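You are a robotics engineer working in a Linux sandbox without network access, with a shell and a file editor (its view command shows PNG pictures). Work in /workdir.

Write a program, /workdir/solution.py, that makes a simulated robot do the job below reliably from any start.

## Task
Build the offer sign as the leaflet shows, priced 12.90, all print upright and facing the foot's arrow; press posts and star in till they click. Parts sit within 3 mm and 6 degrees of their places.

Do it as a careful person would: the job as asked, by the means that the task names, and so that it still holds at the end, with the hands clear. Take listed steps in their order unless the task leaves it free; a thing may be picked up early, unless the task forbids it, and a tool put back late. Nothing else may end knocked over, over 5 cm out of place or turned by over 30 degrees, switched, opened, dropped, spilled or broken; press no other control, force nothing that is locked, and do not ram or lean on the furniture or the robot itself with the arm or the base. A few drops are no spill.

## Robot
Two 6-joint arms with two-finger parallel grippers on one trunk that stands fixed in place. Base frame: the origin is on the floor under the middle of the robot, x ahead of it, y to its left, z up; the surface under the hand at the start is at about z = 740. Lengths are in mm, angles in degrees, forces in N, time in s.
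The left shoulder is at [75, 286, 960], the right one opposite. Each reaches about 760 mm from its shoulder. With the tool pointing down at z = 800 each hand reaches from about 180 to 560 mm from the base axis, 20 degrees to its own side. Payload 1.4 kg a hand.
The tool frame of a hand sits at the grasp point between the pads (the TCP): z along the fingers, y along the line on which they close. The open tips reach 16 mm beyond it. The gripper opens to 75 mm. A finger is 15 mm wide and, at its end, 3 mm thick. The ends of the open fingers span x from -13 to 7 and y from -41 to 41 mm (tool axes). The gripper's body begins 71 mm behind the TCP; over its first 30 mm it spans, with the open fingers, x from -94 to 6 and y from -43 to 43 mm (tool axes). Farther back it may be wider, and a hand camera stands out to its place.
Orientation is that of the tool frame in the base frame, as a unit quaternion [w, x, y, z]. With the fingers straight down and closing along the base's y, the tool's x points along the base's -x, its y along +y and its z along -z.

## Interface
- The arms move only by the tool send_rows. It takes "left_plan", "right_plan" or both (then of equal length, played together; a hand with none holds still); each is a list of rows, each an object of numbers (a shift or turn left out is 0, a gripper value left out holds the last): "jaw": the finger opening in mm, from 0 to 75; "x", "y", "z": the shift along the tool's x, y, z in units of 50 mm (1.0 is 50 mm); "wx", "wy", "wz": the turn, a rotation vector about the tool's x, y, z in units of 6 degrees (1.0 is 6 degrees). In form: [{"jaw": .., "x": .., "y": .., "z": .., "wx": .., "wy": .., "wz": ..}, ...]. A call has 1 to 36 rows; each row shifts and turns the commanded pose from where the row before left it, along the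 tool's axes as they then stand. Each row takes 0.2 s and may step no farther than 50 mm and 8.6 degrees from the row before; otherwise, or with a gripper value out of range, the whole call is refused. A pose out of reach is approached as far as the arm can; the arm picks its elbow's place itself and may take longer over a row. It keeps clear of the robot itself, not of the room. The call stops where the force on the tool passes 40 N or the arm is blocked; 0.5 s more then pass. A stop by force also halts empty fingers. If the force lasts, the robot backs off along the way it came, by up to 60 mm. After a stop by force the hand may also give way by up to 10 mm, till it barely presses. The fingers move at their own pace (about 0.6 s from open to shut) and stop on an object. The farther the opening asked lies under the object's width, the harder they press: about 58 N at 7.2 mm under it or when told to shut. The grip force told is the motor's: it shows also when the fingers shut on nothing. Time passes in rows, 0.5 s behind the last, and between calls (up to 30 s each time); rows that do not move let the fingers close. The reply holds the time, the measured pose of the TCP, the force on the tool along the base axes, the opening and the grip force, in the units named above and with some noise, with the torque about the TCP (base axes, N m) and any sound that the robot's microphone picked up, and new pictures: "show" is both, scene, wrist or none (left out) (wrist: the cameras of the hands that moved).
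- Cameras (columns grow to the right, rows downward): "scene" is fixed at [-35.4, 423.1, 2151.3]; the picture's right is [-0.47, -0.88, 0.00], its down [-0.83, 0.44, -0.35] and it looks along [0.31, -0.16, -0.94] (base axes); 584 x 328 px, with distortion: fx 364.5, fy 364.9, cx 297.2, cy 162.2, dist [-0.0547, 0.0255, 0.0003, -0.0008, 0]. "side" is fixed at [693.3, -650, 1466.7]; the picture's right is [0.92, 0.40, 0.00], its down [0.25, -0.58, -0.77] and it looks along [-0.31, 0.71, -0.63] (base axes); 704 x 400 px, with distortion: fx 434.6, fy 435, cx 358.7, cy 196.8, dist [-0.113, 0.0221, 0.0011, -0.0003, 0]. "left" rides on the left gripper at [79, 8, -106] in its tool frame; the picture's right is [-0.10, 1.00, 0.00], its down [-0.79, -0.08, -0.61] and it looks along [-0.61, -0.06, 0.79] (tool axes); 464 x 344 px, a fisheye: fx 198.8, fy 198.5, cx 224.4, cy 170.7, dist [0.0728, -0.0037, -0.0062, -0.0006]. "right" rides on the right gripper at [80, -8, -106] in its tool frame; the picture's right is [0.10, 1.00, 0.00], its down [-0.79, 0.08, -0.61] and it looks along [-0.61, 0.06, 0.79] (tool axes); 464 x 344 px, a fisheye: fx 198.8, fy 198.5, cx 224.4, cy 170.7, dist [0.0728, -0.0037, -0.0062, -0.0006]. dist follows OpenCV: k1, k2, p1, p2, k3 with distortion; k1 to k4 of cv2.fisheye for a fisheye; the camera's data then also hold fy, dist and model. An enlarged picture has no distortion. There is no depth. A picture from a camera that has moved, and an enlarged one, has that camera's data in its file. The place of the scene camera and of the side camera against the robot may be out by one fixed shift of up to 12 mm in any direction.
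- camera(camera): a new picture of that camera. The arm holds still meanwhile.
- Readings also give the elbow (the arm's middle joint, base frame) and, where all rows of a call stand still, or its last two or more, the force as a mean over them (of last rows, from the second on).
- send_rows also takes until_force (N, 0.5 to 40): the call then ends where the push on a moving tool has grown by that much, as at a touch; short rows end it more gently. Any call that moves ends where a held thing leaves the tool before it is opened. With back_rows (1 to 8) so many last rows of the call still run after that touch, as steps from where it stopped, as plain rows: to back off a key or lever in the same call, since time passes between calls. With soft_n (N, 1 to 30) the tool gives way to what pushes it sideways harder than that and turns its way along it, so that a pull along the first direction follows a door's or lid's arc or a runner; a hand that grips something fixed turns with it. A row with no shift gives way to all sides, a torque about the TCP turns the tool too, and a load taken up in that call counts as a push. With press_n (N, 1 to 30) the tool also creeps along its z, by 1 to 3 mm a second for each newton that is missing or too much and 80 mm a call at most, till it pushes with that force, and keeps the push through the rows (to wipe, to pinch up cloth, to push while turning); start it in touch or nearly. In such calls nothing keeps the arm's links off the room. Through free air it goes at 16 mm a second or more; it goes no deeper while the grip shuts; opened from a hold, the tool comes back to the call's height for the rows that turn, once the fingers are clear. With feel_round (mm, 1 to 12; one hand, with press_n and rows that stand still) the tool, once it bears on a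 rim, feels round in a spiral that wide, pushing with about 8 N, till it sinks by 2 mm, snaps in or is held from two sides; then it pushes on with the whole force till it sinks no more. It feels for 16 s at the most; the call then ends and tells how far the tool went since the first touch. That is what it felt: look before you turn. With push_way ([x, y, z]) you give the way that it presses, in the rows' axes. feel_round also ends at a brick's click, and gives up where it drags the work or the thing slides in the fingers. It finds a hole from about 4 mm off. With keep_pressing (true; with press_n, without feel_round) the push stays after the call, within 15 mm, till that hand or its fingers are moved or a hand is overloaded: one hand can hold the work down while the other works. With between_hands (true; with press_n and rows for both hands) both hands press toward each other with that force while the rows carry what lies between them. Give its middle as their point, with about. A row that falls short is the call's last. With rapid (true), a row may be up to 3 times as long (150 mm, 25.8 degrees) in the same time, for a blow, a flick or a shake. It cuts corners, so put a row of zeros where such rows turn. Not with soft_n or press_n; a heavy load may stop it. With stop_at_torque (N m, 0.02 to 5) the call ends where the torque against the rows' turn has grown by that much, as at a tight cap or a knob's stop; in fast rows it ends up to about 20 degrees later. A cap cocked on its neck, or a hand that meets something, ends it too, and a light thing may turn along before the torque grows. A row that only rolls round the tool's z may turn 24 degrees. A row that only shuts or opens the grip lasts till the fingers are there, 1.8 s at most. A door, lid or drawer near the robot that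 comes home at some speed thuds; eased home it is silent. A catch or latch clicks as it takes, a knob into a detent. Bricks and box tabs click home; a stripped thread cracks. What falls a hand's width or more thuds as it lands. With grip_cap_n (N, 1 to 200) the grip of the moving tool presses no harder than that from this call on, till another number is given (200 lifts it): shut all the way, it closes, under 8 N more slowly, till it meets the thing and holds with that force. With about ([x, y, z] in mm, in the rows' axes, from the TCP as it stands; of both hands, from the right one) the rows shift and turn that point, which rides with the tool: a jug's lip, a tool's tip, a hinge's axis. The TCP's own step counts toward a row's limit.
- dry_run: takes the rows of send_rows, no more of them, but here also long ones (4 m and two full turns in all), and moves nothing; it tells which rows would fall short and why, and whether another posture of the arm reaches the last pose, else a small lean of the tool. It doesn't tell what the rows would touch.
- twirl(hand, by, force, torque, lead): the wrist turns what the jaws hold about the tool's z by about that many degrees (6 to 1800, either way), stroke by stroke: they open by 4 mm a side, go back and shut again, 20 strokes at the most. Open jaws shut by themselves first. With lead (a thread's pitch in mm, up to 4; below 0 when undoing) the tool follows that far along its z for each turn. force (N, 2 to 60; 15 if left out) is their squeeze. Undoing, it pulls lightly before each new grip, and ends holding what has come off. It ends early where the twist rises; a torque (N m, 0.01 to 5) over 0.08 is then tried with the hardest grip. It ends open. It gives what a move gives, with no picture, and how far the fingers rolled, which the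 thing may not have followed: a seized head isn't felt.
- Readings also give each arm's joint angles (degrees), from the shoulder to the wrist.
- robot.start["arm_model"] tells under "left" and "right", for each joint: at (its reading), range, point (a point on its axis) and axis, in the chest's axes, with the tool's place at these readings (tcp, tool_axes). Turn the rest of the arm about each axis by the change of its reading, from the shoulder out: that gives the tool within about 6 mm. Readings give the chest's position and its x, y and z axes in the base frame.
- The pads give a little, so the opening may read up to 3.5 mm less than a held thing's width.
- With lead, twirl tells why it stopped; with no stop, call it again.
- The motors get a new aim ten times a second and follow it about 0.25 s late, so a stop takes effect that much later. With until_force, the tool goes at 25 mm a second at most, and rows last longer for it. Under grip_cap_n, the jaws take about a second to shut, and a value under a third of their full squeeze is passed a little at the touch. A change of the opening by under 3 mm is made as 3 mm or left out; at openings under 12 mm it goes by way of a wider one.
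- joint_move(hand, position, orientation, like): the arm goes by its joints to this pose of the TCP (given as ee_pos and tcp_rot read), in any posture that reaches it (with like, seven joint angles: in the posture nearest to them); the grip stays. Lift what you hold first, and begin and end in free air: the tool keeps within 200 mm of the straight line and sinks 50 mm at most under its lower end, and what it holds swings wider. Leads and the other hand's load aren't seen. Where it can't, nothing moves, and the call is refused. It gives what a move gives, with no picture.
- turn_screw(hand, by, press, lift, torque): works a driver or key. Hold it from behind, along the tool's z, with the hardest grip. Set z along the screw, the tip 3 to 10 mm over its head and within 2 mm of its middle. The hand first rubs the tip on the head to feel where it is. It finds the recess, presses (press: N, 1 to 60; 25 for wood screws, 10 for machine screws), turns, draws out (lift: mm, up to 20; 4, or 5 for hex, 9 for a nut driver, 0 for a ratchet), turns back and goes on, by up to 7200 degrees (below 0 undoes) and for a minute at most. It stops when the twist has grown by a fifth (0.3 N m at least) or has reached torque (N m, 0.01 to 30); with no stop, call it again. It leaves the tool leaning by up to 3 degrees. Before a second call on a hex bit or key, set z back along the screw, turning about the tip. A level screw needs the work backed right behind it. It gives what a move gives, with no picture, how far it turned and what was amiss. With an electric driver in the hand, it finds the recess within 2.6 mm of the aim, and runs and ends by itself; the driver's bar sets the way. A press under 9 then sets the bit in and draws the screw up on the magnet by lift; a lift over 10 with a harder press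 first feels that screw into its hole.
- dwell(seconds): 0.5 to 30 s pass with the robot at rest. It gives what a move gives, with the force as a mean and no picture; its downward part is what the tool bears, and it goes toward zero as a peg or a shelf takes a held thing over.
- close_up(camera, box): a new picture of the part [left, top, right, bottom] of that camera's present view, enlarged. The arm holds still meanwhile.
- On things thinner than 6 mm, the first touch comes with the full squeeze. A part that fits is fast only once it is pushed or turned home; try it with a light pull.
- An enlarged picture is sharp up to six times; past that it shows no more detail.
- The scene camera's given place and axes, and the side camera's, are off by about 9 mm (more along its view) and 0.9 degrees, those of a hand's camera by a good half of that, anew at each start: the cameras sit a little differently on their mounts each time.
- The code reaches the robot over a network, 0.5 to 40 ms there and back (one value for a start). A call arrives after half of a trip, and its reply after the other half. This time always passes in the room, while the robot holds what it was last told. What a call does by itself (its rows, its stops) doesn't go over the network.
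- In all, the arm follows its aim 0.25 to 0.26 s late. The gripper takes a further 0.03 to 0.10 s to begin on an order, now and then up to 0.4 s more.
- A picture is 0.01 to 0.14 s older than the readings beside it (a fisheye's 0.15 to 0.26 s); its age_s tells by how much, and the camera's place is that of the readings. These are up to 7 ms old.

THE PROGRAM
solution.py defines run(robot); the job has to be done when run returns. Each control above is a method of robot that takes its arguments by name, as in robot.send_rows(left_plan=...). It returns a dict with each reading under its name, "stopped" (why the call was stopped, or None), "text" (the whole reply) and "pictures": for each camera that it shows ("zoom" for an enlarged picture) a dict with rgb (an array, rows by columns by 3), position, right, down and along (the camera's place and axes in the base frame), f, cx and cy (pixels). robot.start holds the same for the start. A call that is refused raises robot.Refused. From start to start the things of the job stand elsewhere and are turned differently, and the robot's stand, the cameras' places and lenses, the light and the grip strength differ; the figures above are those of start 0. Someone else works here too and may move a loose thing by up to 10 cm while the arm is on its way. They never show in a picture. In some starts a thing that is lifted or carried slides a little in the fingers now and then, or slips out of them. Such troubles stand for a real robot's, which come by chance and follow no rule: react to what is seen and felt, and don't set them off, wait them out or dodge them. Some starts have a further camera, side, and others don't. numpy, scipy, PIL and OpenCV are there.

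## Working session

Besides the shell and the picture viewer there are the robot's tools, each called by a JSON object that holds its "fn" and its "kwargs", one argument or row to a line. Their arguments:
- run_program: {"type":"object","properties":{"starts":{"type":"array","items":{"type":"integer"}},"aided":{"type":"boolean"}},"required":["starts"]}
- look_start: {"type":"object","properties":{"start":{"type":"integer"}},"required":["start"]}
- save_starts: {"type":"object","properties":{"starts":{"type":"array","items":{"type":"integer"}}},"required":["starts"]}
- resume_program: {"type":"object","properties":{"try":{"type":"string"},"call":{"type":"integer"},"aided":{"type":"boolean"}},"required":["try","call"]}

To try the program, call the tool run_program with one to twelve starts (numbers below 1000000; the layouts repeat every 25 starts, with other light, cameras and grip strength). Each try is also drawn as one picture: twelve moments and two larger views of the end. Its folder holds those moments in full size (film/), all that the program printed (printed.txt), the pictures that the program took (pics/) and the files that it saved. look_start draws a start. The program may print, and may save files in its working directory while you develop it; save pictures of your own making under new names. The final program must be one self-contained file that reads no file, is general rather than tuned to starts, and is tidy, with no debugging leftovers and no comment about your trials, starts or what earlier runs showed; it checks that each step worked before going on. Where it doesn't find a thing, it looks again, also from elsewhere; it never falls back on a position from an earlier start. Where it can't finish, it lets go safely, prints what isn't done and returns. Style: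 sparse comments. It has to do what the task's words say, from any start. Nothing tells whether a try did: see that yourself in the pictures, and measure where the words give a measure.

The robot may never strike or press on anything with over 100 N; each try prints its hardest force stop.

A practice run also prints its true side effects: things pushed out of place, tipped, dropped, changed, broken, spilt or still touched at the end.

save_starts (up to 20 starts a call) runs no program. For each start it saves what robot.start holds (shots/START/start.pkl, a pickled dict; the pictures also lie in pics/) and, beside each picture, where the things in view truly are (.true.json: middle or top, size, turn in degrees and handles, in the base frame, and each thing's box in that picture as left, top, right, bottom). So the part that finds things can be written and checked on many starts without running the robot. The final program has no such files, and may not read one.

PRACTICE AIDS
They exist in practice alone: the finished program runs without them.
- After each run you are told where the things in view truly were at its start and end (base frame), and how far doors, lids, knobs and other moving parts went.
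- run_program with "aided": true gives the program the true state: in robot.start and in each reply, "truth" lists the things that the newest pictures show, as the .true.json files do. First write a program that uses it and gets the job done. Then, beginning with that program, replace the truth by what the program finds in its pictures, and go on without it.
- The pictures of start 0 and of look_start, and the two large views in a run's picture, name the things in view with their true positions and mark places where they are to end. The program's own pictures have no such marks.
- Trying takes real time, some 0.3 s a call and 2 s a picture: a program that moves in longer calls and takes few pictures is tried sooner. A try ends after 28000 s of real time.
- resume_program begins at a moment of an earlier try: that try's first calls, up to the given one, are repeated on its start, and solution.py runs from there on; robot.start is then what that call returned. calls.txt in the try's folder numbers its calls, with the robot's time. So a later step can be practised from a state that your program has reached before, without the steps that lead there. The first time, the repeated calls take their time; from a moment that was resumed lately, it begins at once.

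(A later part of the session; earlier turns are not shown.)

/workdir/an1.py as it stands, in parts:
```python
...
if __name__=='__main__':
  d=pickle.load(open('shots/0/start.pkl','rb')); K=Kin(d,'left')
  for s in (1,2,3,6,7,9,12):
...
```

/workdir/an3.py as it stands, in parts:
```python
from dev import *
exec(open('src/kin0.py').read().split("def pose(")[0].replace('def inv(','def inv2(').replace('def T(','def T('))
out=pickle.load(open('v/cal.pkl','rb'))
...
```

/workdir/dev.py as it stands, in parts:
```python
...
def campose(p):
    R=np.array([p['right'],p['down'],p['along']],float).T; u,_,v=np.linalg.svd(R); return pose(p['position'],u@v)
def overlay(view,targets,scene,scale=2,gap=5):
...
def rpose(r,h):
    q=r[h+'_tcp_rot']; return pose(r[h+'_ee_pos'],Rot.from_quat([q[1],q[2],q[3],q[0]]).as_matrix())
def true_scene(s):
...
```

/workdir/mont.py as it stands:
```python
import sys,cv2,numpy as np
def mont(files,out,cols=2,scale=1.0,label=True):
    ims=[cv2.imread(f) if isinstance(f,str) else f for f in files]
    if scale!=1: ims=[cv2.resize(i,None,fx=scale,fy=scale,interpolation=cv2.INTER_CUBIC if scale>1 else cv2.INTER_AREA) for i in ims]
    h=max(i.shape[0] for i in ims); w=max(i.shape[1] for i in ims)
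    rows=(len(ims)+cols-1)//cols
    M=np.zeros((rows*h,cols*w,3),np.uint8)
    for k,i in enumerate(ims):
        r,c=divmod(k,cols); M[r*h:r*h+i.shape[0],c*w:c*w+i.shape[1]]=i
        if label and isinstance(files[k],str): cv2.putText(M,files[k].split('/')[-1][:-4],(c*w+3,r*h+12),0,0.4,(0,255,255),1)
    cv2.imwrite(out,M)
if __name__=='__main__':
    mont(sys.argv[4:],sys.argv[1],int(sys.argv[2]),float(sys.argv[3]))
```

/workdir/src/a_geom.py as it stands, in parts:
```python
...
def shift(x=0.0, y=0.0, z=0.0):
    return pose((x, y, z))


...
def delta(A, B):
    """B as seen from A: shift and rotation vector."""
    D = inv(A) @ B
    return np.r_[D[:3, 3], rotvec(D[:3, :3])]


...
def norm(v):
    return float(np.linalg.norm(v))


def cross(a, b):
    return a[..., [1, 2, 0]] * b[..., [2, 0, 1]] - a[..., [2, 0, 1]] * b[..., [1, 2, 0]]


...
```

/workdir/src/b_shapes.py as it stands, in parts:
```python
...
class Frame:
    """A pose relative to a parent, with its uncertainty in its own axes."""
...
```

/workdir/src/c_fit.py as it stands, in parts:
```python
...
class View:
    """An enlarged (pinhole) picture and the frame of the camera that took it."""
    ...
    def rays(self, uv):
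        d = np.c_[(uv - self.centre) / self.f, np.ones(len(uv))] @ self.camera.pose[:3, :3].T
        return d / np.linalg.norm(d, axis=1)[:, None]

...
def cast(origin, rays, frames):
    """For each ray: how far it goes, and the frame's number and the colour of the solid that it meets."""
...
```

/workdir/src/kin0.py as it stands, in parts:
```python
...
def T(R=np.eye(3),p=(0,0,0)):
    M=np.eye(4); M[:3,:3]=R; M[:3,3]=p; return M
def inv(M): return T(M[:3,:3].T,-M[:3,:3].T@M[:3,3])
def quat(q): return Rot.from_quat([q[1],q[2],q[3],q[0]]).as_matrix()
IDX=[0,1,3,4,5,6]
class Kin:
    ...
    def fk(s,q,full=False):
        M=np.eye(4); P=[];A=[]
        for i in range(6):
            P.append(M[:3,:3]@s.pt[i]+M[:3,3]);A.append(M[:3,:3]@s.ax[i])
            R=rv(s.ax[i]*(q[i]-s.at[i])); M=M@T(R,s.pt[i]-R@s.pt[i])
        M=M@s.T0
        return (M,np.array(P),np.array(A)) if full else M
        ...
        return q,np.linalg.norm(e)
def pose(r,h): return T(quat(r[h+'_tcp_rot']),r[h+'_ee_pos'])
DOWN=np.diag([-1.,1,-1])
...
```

View /workdir/v/a.png

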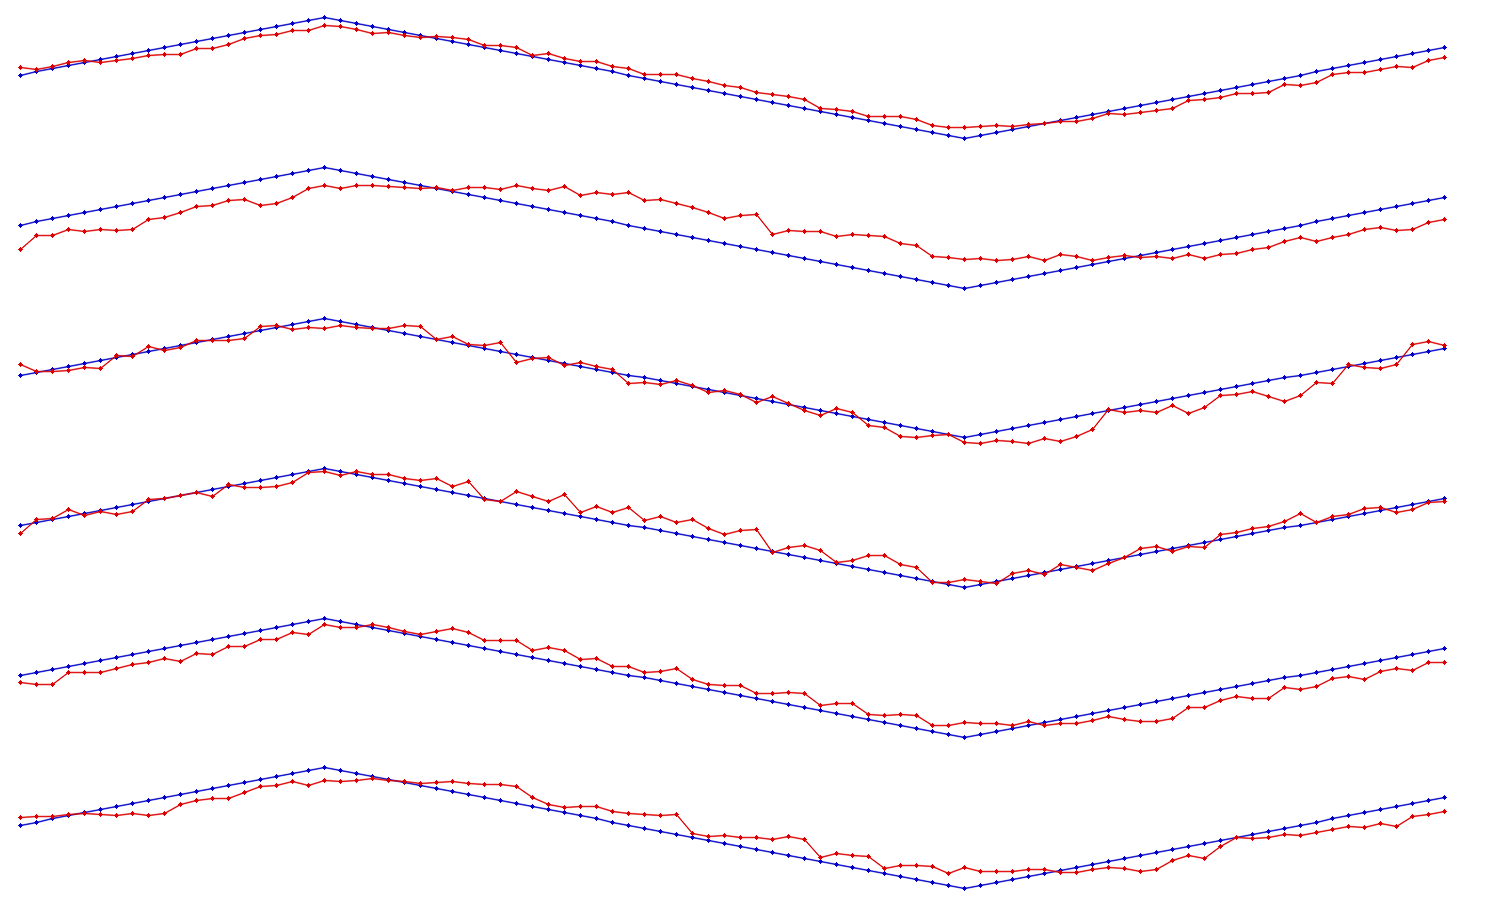

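```bash
cd /workdir; python3 - <<'E'
from dev import *
exec(open('src/kin0.py').read().split("def pose(")[0].replace('def inv(','def inv2('))
o=pickle.load(open('runs/007_start0/out.pkl','rb')); st=pickle.load(open('shots/0/start.pkl','rb')); K=Kin(st,'left')
R=[e for e in o if e[0]=='ramp']
for e in R[14:50]: print(e[1]-R[0][1],e[3]-R[0][3],K.fk(e[2])[:3,3]-K.fk(e[3])[:3,3],e[2]-e[3],e[4])
L,st=pickle.load(open('runs/008_start0/log.pkl','rb'))
C=[e for e in L if e[1]=='left']
for e in C[:12]:
    Mq=K.fk(np.array(e[3]['left_joint angles'])[IDX]); Mr=rpose(e[3],'left'); c=campose(e[2])
    if e is C[0]: m=inv(Mq)@c
    print(delta(Mq,Mr),delta(Mq,c@inv(m)),e[3]['left_tcp_rot'],e[2]['along'],e[2]['position'])
print({k:v for k,v in C[0][2].items() if k!='rgb'})
E
```

```text
[1.4 1.4 1.4 1.4 1.4 1.4] [1.  1.4 1.3 1.2 1.2 0.9] [ 0.13 -0.06 -0.34] [ 0.01  0.16 -0.17  0.11  0.04 -0.02] [3.4, -2.9, 1.3]
[1.5 1.5 1.5 1.5 1.5 1.5] [1.1 1.5 1.3 1.5 1.5 1. ] [-0.43 -0.03  0.  ] [ 0.03 -0.15  0.24 -0.17 -0.02  0.09] [-0.8, 1.6, 0.5]
[1.6 1.6 1.6 1.6 1.6 1.6] [1.1 1.5 1.4 1.4 1.5 1. ] [-0.69  0.03 -0.06] [ 0.05 -0.09  0.17 -0.04 -0.02  0.11] [1.7, -0.1, 1.9]
[1.7 1.7 1.7 1.7 1.7 1.7] [1.2 1.6 1.4 1.5 1.7 1.1] [-0.59 -0.29 -0.31] [ 0.08  0.02  0.06 -0.02  0.02  0.15] [1.0, -1.1, 1.0]
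[1.8 1.8 1.8 1.8 1.8 1.8] [1.2 1.9 1.4 1.8 1.7 1.1] [-0.98 -0.25 -0.58] [ 0.1   0.02  0.12  0.01 -0.05  0.02] [1.5, 0.1, 0.4]
[1.9 1.9 1.9 1.9 1.9 1.9] [1.4 2.  1.4 1.8 2.  1.3] [-0.79 -0.05 -0.32] [ 0.07  0.01  0.08  0.05 -0.02  0.01] [1.2, -0.2, 1.4]
[1.8 1.8 1.8 1.8 1.8 1.8] [1.4 2.  1.5 1.8 2.  1.3] [-0.34 -0.36  0.13] [ 0.02 -0.09  0.09 -0.07 -0.13 -0.05] [3.0, -2.2, 0.8]
[1.7 1.7 1.7 1.7 1.7 1.7] [1.3 2.  1.5 1.8 1.9 1.2] [-0.33 -0.01 -0.  ] [ 0.01  0.01 -0.    0.05 -0.02  0.11] [-0.4, 0.7, 0.7]
[1.6 1.6 1.6 1.6 1.6 1.6] [1.2 2.  1.5 1.8 2.  1.3] [ 0.24 -0.19  0.03] [-0.01  0.01 -0.03 -0.05 -0.01  0.04] [2.2, -1.9, 0.7]
[1.5 1.5 1.5 1.5 1.5 1.5] [1.2 2.  1.4 1.8 1.9 1.3] [-0.32 -0.06 -0.26] [ 0.03 -0.01  0.07 -0.03 -0.03 -0.  ] [-1.4, 1.4, 0.0]
[1.4 1.4 1.4 1.4 1.4 1.4] [1.1 2.  1.5 1.7 1.8 1.2] [-0.16 -0.25  0.05] [ 0.02 -0.07  0.08 -0.09 -0.04  0.07] [-1.3, 0.2, 0.5]
[1.3 1.3 1.3 1.3 1.3 1.3] [1.1 2.  1.4 1.6 1.8 1.2] [-0.33  0.23 -0.12] [-0.06 -0.08  0.14 -0.04 -0.16 -0.02] [-0.7, -0.1, -0.7]
[1.2 1.2 1.2 1.2 1.2 1.2] [1.1 2.  1.  1.7 1.8 1.2] [-0.23 -0.1  -0.11] [ 0.   -0.05  0.1  -0.08 -0.07  0.04] [-3.6, 3.2, -0.8]
[1.1 1.1 1.1 1.1 1.1 1.1] [1.  2.  1.  1.5 1.8 1.2] [-0.36 -0.03  0.15] [ 0.04 -0.15  0.21 -0.13  0.03  0.06] [-0.7, 0.9, -0.5]
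[1. 1. 1. 1. 1. 1.] [1.  2.  0.9 1.5 1.8 1.2] [-0.31  0.08 -0.01] [-0.01 -0.04  0.06  0.01 -0.08  0.  ] [-2.8, 1.8, -0.7]
[0.9 0.9 0.9 0.9 0.9 0.9] [0.8 2.  0.8 0.9 1.5 1.1] [-0.46  0.22 -0.01] [-0.   -0.05  0.1   0.02 -0.05  0.06] [2.5, -2.2, 0.5]
[0.8 0.8 0.8 0.8 0.8 0.8] [0.8 2.  0.8 1.  1.5 1.1] [-0.35  0.15 -0.08] [-0.01 -0.13  0.22 -0.13 -0.05  0.05] [-1.5, 0.7, -0.7]
[0.7 0.7 0.7 0.7 0.7 0.7] [0.7 2.  0.3 1.2 1.5 1. ] [-0.37 -0.14 -0.24] [ 0.02 -0.    0.05 -0.02 -0.06  0.08] [-5.1, 3.8, -1.4]
[0.6 0.6 0.6 0.6 0.6 0.6] [0.4 2.  0.4 1.1 1.1 0.7] [-0.24 -0.24  0.25] [ 0.05 -0.09  0.09 -0.06  0.01  0.02] [-1.5, 1.1, -1.4]
[0.5 0.5 0.5 0.5 0.5 0.5] [0.5 1.9 0.4 1.  1.2 0.4] [-0.05 -0.33 -0.1 ] [ 0.04 -0.06  0.11 -0.15  0.01  0.08] [3.0, -2.4, 0.3]
[0.4 0.4 0.4 0.4 0.4 0.4] [0.4 2.  0.2 1.  1.1 0.4] [-0.29  0.54  0.  ] [-0.03 -0.02  0.05  0.09  0.01 -0.  ] [-1.4, 1.2, -1.2]
[0.3 0.3 0.3 0.3 0.3 0.3] [0.2 1.8 0.2 0.6 0.9 0.3] [-0.57 -0.35  0.15] [ 0.05 -0.12  0.15 -0.1  -0.08  0.12] [2.5, -3.3, 1.1]
[0.2 0.2 0.2 0.2 0.2 0.2] [0.2 1.8 0.1 0.7 0.9 0.3] [-0.7  -0.22 -0.19] [ 0.05 -0.03  0.1  -0.02 -0.07  0.12] [0.3, 0.1, -1.3]
[0.1 0.1 0.1 0.1 0.1 0.1] [0.1 1.8 0.  0.5 0.6 0.2] [-0.32  0.29  0.05] [-0.01 -0.08  0.12 -0.02 -0.02  0.05] [0.0, -1.6, -1.1]
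[0. 0. 0. 0. 0. 0.] [ 0.   1.8 -0.4  0.7  0.6  0.2] [-0.21 -0.24 -0.18] [ 0.03 -0.01  0.05 -0.05 -0.04 -0.  ] [-1.8, 0.8, -2.0]
[-0.1 -0.1 -0.1 -0.1 -0.1 -0.1] [-0.2  1.5 -0.4  0.3  0.4  0. ] [-0.26 -0.07 -0.37] [ 0.02  0.01  0.07 -0.06 -0.    0.14] [2.3, -2.7, -0.3]
[-0.2 -0.2 -0.2 -0.2 -0.2 -0.2] [-0.2  1.5 -0.4  0.4  0.4  0. ] [-0.14 -0.04 -0.42] [ 0.01  0.05  0.03 -0.04  0.01  0.14] [-1.4, 0.2, -1.2]
[-0.3 -0.3 -0.3 -0.3 -0.3 -0.3] [-0.2  1.4 -0.4  0.3  0.4  0. ] [-0.05  0.1  -0.55] [ 0.02  0.    0.14 -0.14  0.1   0.15] [-0.7, 0.3, -2.2]
[-0.4 -0.4 -0.4 -0.4 -0.4 -0.4] [-0.3  1.3 -0.4  0.2  0.2 -0.5] [-0.08 -0.01  0.24] [-0.02 -0.02 -0.02  0.04 -0.06  0.02] [3.6, -3.1, -0.1]
[-0.5 -0.5 -0.5 -0.5 -0.5 -0.5] [-0.5  1.1 -0.7  0.  -0.1 -0.6] [-0.3  -0.27 -0.23] [ 0.08  0.    0.06 -0.04  0.07  0.02] [4.7, -4.2, 0.6]
[-0.6 -0.6 -0.6 -0.6 -0.6 -0.6] [-0.6  1.  -0.7 -0.2  0.  -0.6] [-0.54 -0.39  0.02] [ 0.06 -0.07  0.1  -0.05 -0.07  0.06] [1.2, -2.0, -0.8]
[-0.7 -0.7 -0.7 -0.7 -0.7 -0.7] [-0.6  1.  -0.7 -0.1  0.  -0.6] [-0.02 -0.16 -0.13] [-0.    0.02 -0.01 -0.02 -0.05 -0.  ] [0.1, 0.2, -1.1]
[-0.8 -0.8 -0.8 -0.8 -0.8 -0.8] [-0.8  1.  -0.9 -0.1 -0.3 -0.6] [ 0.1  -0.2   0.06] [ 0.01  0.03 -0.07  0.03 -0.01 -0.02] [-0.1, -0.7, -1.9]
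[-0.9 -0.9 -0.9 -0.9 -0.9 -0.9] [-0.9  0.5 -1.1 -0.7 -0.3 -0.7] [-0.74 -0.01 -0.38] [ 0.06 -0.13  0.3  -0.15 -0.01  0.03] [4.3, -3.4, 0.2]
[-1. -1. -1. -1. -1. -1.] [-0.9  0.6 -1.1 -0.6 -0.3 -0.7] [-0.04  0.06  0.18] [-0.01 -0.07  0.08 -0.07 -0.    0.12] [-0.2, -0.3, 0.2]
[-1.1 -1.1 -1.1 -1.1 -1.1 -1.1] [-1.   0.6 -1.4 -0.6 -0.3 -0.7] [-0.3   0.3   0.18] [-0.02 -0.1   0.13 -0.02 -0.03  0.01] [-0.4, -0.6, -0.7]
[ 0.44  0.01  0.22 -0.04  0.03 -0.  ] [ 0.  0. -0. -0. -0. -0.] [0.002, 0.0, 1.0, -0.004] [ 0.61 -0.07 -0.79] [ 250.8  210.2 1106.7]
[ 0.01 -0.29  0.3  -0.01 -0.06 -0.01] [-0.2  -0.33 -0.1   0.03 -0.08  0.06] [0.002, -0.001, 1.0, -0.004] [ 0.61 -0.07 -0.79] [ 250.8  210.4 1106.9]
[ 0.21 -0.16  0.32 -0.04  0.03 -0.02] [ 0.04 -0.2  -0.11  0.01 -0.01  0.04] [0.002, -0.001, 1.0, -0.004] [ 0.61 -0.07 -0.79] [ 250.9  210.4 1106.8]
[ 0.66  0.06  0.14 -0.01  0.    0.02] [ 0.6  -0.12  0.03 -0.02 -0.05  0.08] [0.163, -0.141, 0.974, -0.07] [ 0.83  0.05 -0.55] [ 173.1  265.5 1019.6]
[ 0.25 -0.36  0.03  0.04 -0.05 -0.14] [ 1.29  0.15 -0.71  0.09 -0.09 -0.1 ] [0.237, 0.606, 0.685, -0.328] [-0.02 -1.   -0.08] [ 388.7  197.3 1001.6]
[-0.41 -0.08  0.3  -0.01 -0.02 -0.05] [-0.18 -1.2  -0.41 -0.04 -0.17 -0.  ] [0.141, 0.714, -0.68, 0.085] [-0.03  0.33 -0.94] [ 472.3  218.9 1045.5]
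[-0.17 -0.66  0.24 -0.05 -0.01 -0.03] [ 0.26 -0.19 -0.26  0.01 -0.08  0.06] [-0.021, 0.381, 0.924, 0.02] [ 0.37 -0.43 -0.82] [ 334.1  135.4 1008.3]
[ 0.32 -0.66 -0.12  0.13 -0.02  0.03] [ 0.48 -0.26 -0.25  0.07 -0.11  0.1 ] [0.159, 0.262, 0.951, 0.032] [ 0.72 -0.38 -0.58] [ 242.5  322.  1024.2]
[ 0.04  0.15 -0.17 -0.08  0.02  0.01] [ 0.23 -0.46 -0.15 -0.02 -0.12  0.02] [0.297, -0.482, 0.824, 0.017] [ 0.64  0.69 -0.33] [ 292.6   60.5 1024.3]
[ 0.14  0.06 -0.22 -0.01  0.03 -0.11] [ 0.9  -1.1  -0.47  0.04 -0.12  0.03] [-0.115, 0.818, -0.561, 0.05] [ 0.    0.69 -0.72] [ 501.7  237.6 1034.1]
[-0.13  0.24 -0.11 -0.04 -0.03 -0.02] [ 0.2  -0.08 -0.18 -0.03 -0.09  0.03] [0.221, -0.335, 0.907, -0.123] [ 0.83  0.3  -0.47] [ 242.2  222.  1046.1]
[ 0.18 -0.39 -0.06 -0.06 -0.05 -0.11] [ 1.04  0.37 -0.81  0.06 -0.08 -0.06] [0.207, 0.501, 0.806, -0.239] [ 0.27 -0.92 -0.27] [371.  198.5 938.6]
{'position': array([ 250.8,  210.2, 1106.7]), 'right': array([ 0.1 ,  1.  , -0.01]), 'down': array([ 0.79, -0.07,  0.61]), 'along': array([ 0.61, -0.07, -0.79]), 'f': 416.4, 'cx': 230.2, 'cy': 192.6, 'age_s': 0.206}
```

```bash
cd /workdir; cat > t.py <<'E'
from dev import *
L=pickle.load(open('runs/005_start0/log.pkl','rb')); ims=[]
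for e in L[:7]:
    h='right' if e[1]=='left' else 'left'
    if e[1] in('side','scene'): h='left' if np.linalg.norm(np.cross(np.array(e[3]['left_ee_pos'])-e[2]['position'],e[2]['along']))<0 else h
    print(e[0],e[1],e[2]['f'],e[3]['left_ee_pos'],e[3]['right_ee_pos'],e[3]['left_gripper_width'],e[3]['right_gripper_width'])
    im=np.clip(255*(e[2]['rgb'][:,:,::-1]/255.)**.5,0,255).astype(np.uint8); ims.append(im)
mont(ims,'v/a.png',3,.9)
E
python3 t.py
```

```text
grip0 side 1678.1 [397.9, -2.2, 900.6] [299.0, -399.7, 999.5] 0.0 75.0
grip-45 side 1678.1 [401.8, 1.2, 902.8] [299.1, -399.7, 999.6] 75.0 75.0
grip-90 side 1678.1 [400.5, 2.2, 894.8] [299.1, -399.8, 999.7] 75.0 75.0
grip_r right 649.3 [398.1, 49.6, 894.8] [396.9, -152.5, 899.1] 0.0 75.0
grip_r right 649.3 [398.0, 49.4, 895.5] [397.0, -152.2, 899.2] 0.0 75.0
grip_r right 1520.2 [398.0, 49.4, 895.5] [397.0, -152.2, 899.2] 0.0 75.0
grip_r right 650.4 [399.8, 51.8, 902.6] [397.1, -152.1, 899.2] 0.0 75.0
```

View /workdir/v/a.png

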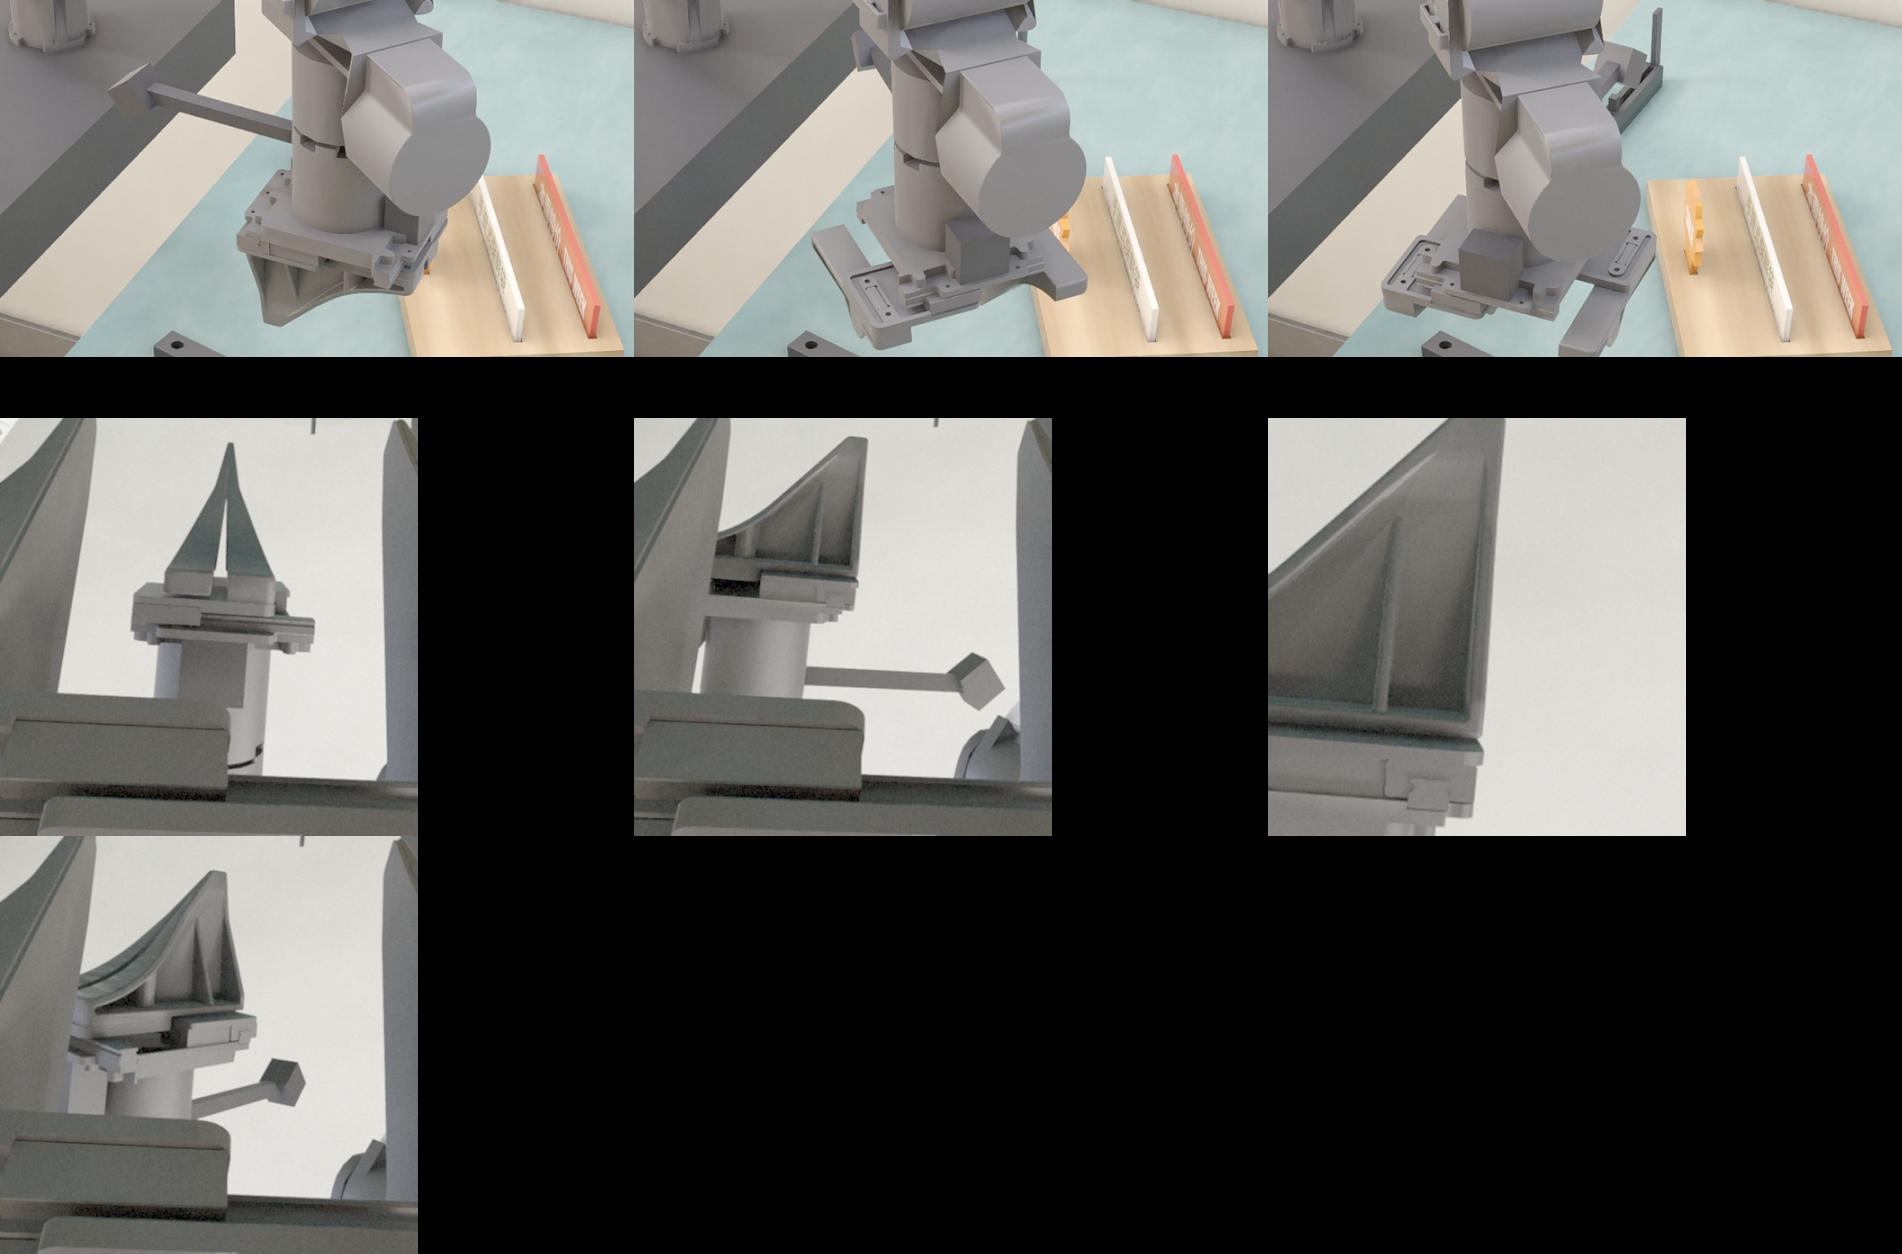

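```bash
cd /workdir; cat > an5.py <<'E'
from dev import *
out=pickle.load(open('v/cal.pkl','rb')); S={}
def collect(key,v,scene,step=3):
    u=np.mgrid[2:v.size[0]-2:step,2:v.size[1]-2:step].reshape(2,-1).T.astype(float); eye=v.camera.pose[:3,3]
    res=[cast(eye,v.rays(u+o),scene) for o in([0,0],[2,2],[-2,2],[2,-2],[-2,-2])]
    same=np.all([(r[1]==res[0][1])&(r[2]==res[0][2]) for r in res],0); d,own,col=res[0]
    r=v.rays(u); P=eye+r*((740-eye[2])/r[:,2])[:,None]; tab=(own<0)&(r[:,2]<0)&(P[:,0]>260)&(P[:,0]<620)&(P[:,1]>-330)&(P[:,1]<330)
    rgb=cv2.blur(v.rgb,(3,3))[u[:,1].astype(int),u[:,0].astype(int)].astype(float)
    for i,c in enumerate(COLOURS):
        m=same&(own>=0)&(col==i)&(own<17 if c!='dark' else own<3); S.setdefault((key,c or 'metal'),[]).append(rgb[m])
    S.setdefault((key,'table'),[]).append(rgb[tab&same])
for (s,h),(st,nom,mount,rec) in out.items():
    roots,kids=true_scene(s)
    for q,R,M,cov,w,p in rec:
        hand=Frame('hand',M,PALM); fing=[Frame('f',shift(y=k*37.5),F,hand) for k,F in zip((1,-1),FINGERS)]
        collect((s,h),View(p,Frame('c',mount,None,hand)),roots+kids+fing+[hand],5)
cols=dict(dark=(0,0,0),yellow=(0,200,200),red=(0,0,255),orange=(0,128,255),white=(200,0,200),wood=(40,90,140),table=(160,160,0),metal=(0,200,0))
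ims=[]
for key in out:
    a=np.full((400,500,3),255,np.uint8); print(key)
    for c in cols:
        X=np.concatenate(S[key,c])
        if not len(X): continue
        L=np.log(X+10); f=np.c_[L[:,0]-L[:,1],L[:,2]-L[:,1],X.max(1)]
        print('   ',c.ljust(7),len(X),*[np.percentile(f[:,k],[5,50,95]) for k in range(3)])
        for p in f[np.random.permutation(len(f))[:500]]: cv2.circle(a,(int(170+p[0]*200),int(90-p[1]*150)),1,cols[c],-1)
    ims.append(a)
mont(ims,'v/a.png',3)
E
python3 an5.py; python3 mont.py v/b.png 4 .68 shots/{0,1,2,3,4,5,6,7,8,9,10,11,12}/pics/000_scene.png
```

```text
(0, 'left')
    dark    4345 [-0.18 -0.03  0.  ] [0.   0.05 0.1 ] [ 22.  83. 113.]
    yellow  193 [0.07 0.16 0.22] [-1.48 -1.06 -0.66] [143. 185. 254.]
    red     593 [0.17 0.77 1.21] [-0.46 -0.2  -0.05] [136. 171. 200.]
    orange  1086 [0.1  0.45 0.54] [-1.24 -0.99 -0.11] [159. 213. 239.]
    white   1006 [-0.09  0.03  0.12] [-0.26 -0.1  -0.02] [ 93. 169. 236.]
    wood    8738 [0.13 0.17 0.24] [-0.38 -0.23 -0.17] [119. 171. 211.]
    table   29909 [-0.25 -0.21 -0.18] [0.01 0.02 0.04] [131. 167. 189.]
    metal   158 [-0.03  0.01  0.05] [-0.13 -0.09 -0.04] [118.85 128.   169.45]
(0, 'right')
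    dark    3169 [-0.11 -0.04 -0.01] [0.02 0.07 0.1 ] [ 32.  93. 114.]
    yellow  1957 [0.11 0.19 0.27] [-1.67 -1.15 -0.67] [ 97. 182. 234.]
    red     132 [0.18 0.7  1.13] [-0.48 -0.18 -0.08] [140. 166. 185.]
    orange  34 [0.17 0.47 0.52] [-1.26 -1.08 -0.19] [159.55 200.5  234.7 ]
    white   163 [-0.14  0.02  0.06] [-0.23 -0.08 -0.05] [104.2 169.  211. ]
    wood    10763 [0.14 0.17 0.23] [-0.41 -0.27 -0.21] [124. 164. 202.]
    table   21984 [-0.25 -0.22 -0.19] [0.   0.02 0.04] [131. 161. 186.]
    metal   2062 [-0.12 -0.03  0.12] [-0.18 -0.05  0.  ] [ 98. 137. 165.]
(5, 'left')
    dark    8094 [-0.14 -0.05 -0.01] [0.03 0.08 0.12] [ 16.  80. 108.]
    yellow  193 [0.12 0.15 0.24] [-1.35 -0.96 -0.71] [ 82. 169. 219.]
    red     553 [0.18 0.89 1.22] [-0.44 -0.24 -0.09] [109.  137.  170.4]
    orange  353 [0.09 0.47 0.55] [-1.22 -1.   -0.1 ] [142. 173. 197.]
    white   599 [-0.1   0.03  0.07] [-0.23 -0.09 -0.03] [ 86. 146. 209.]
    wood    5946 [0.13 0.18 0.24] [-0.4  -0.3  -0.19] [ 93.   137.   179.75]
    table   28480 [-0.28 -0.24 -0.21] [0.02 0.03 0.05] [105. 133. 158.]
    metal   110 [-0.14 -0.03  0.04] [-0.12 -0.03  0.01] [ 53.   97.  130.1]
(5, 'right')
    dark    4289 [-0.11 -0.05 -0.01] [0.   0.06 0.1 ] [21. 72. 92.]
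    yellow  1061 [0.13 0.2  0.26] [-1.56 -1.16 -0.8 ] [ 94. 144. 211.]
    red     29 [0.22 0.53 1.02] [-0.44 -0.24 -0.12] [124.8 144.  151.6]
    orange  12 [0.24 0.43 0.52] [-1.04 -0.71 -0.25] [139.1 158.  182.3]
    white   35 [0.   0.05 0.09] [-0.22 -0.1  -0.05] [103.7 156.  205.3]
    wood    7133 [0.15 0.18 0.23] [-0.43 -0.3  -0.23] [102. 138. 168.]
    table   20718 [-0.28 -0.24 -0.21] [-0.01  0.01  0.03] [101. 134. 148.]
    metal   794 [-0.13 -0.05  0.07] [-0.14 -0.05 -0.02] [ 93.65 124.   144.  ]
(10, 'left')
    dark    6563 [-0.04  0.    0.05] [-0.06  0.    0.04] [18. 79. 98.]
    yellow  210 [0.14 0.18 0.26] [-1.47 -1.15 -0.85] [129. 172. 222.]
    red     759 [0.22 0.75 1.13] [-0.55 -0.3  -0.11] [134. 165. 194.]
    orange  395 [0.17 0.46 0.58] [-1.3  -0.94 -0.19] [145.  184.  220.3]
    white   743 [0.01 0.06 0.16] [-0.28 -0.12 -0.05] [113.1 171.  229. ]
    wood    11459 [0.16 0.21 0.26] [-0.45 -0.31 -0.23] [102. 149. 188.]
    table   27600 [-0.22 -0.18 -0.15] [-0.04 -0.02 -0.01] [110. 150. 174.]
    metal   295 [-0.03  0.03  0.11] [-0.21 -0.1  -0.08] [ 66.  140.  192.9]
(10, 'right')
    dark    3468 [-0.08  0.01  0.04] [-0.08 -0.02  0.04] [ 25.  76. 100.]
    yellow  792 [0.12 0.21 0.32] [-1.89 -1.23 -0.76] [ 98. 192. 253.]
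    red     20 [0.37 0.56 0.8 ] [-0.45 -0.33 -0.28] [172.95 183.5  197.15]
    orange  5 [0.27 0.33 0.44] [-0.67 -0.4  -0.29] [175.2 187.  204.6]
    white   11 [0.05 0.07 0.13] [-0.16 -0.13 -0.1 ] [168.5 208.  229.5]
    wood    5462 [0.16 0.21 0.26] [-0.49 -0.35 -0.24] [126. 170. 211.]
    table   26310 [-0.22 -0.19 -0.16] [-0.05 -0.03 -0.01] [123. 158. 178.]
    metal   589 [-0.13  0.    0.11] [-0.2  -0.1  -0.04] [114.2 148.  171. ]
```

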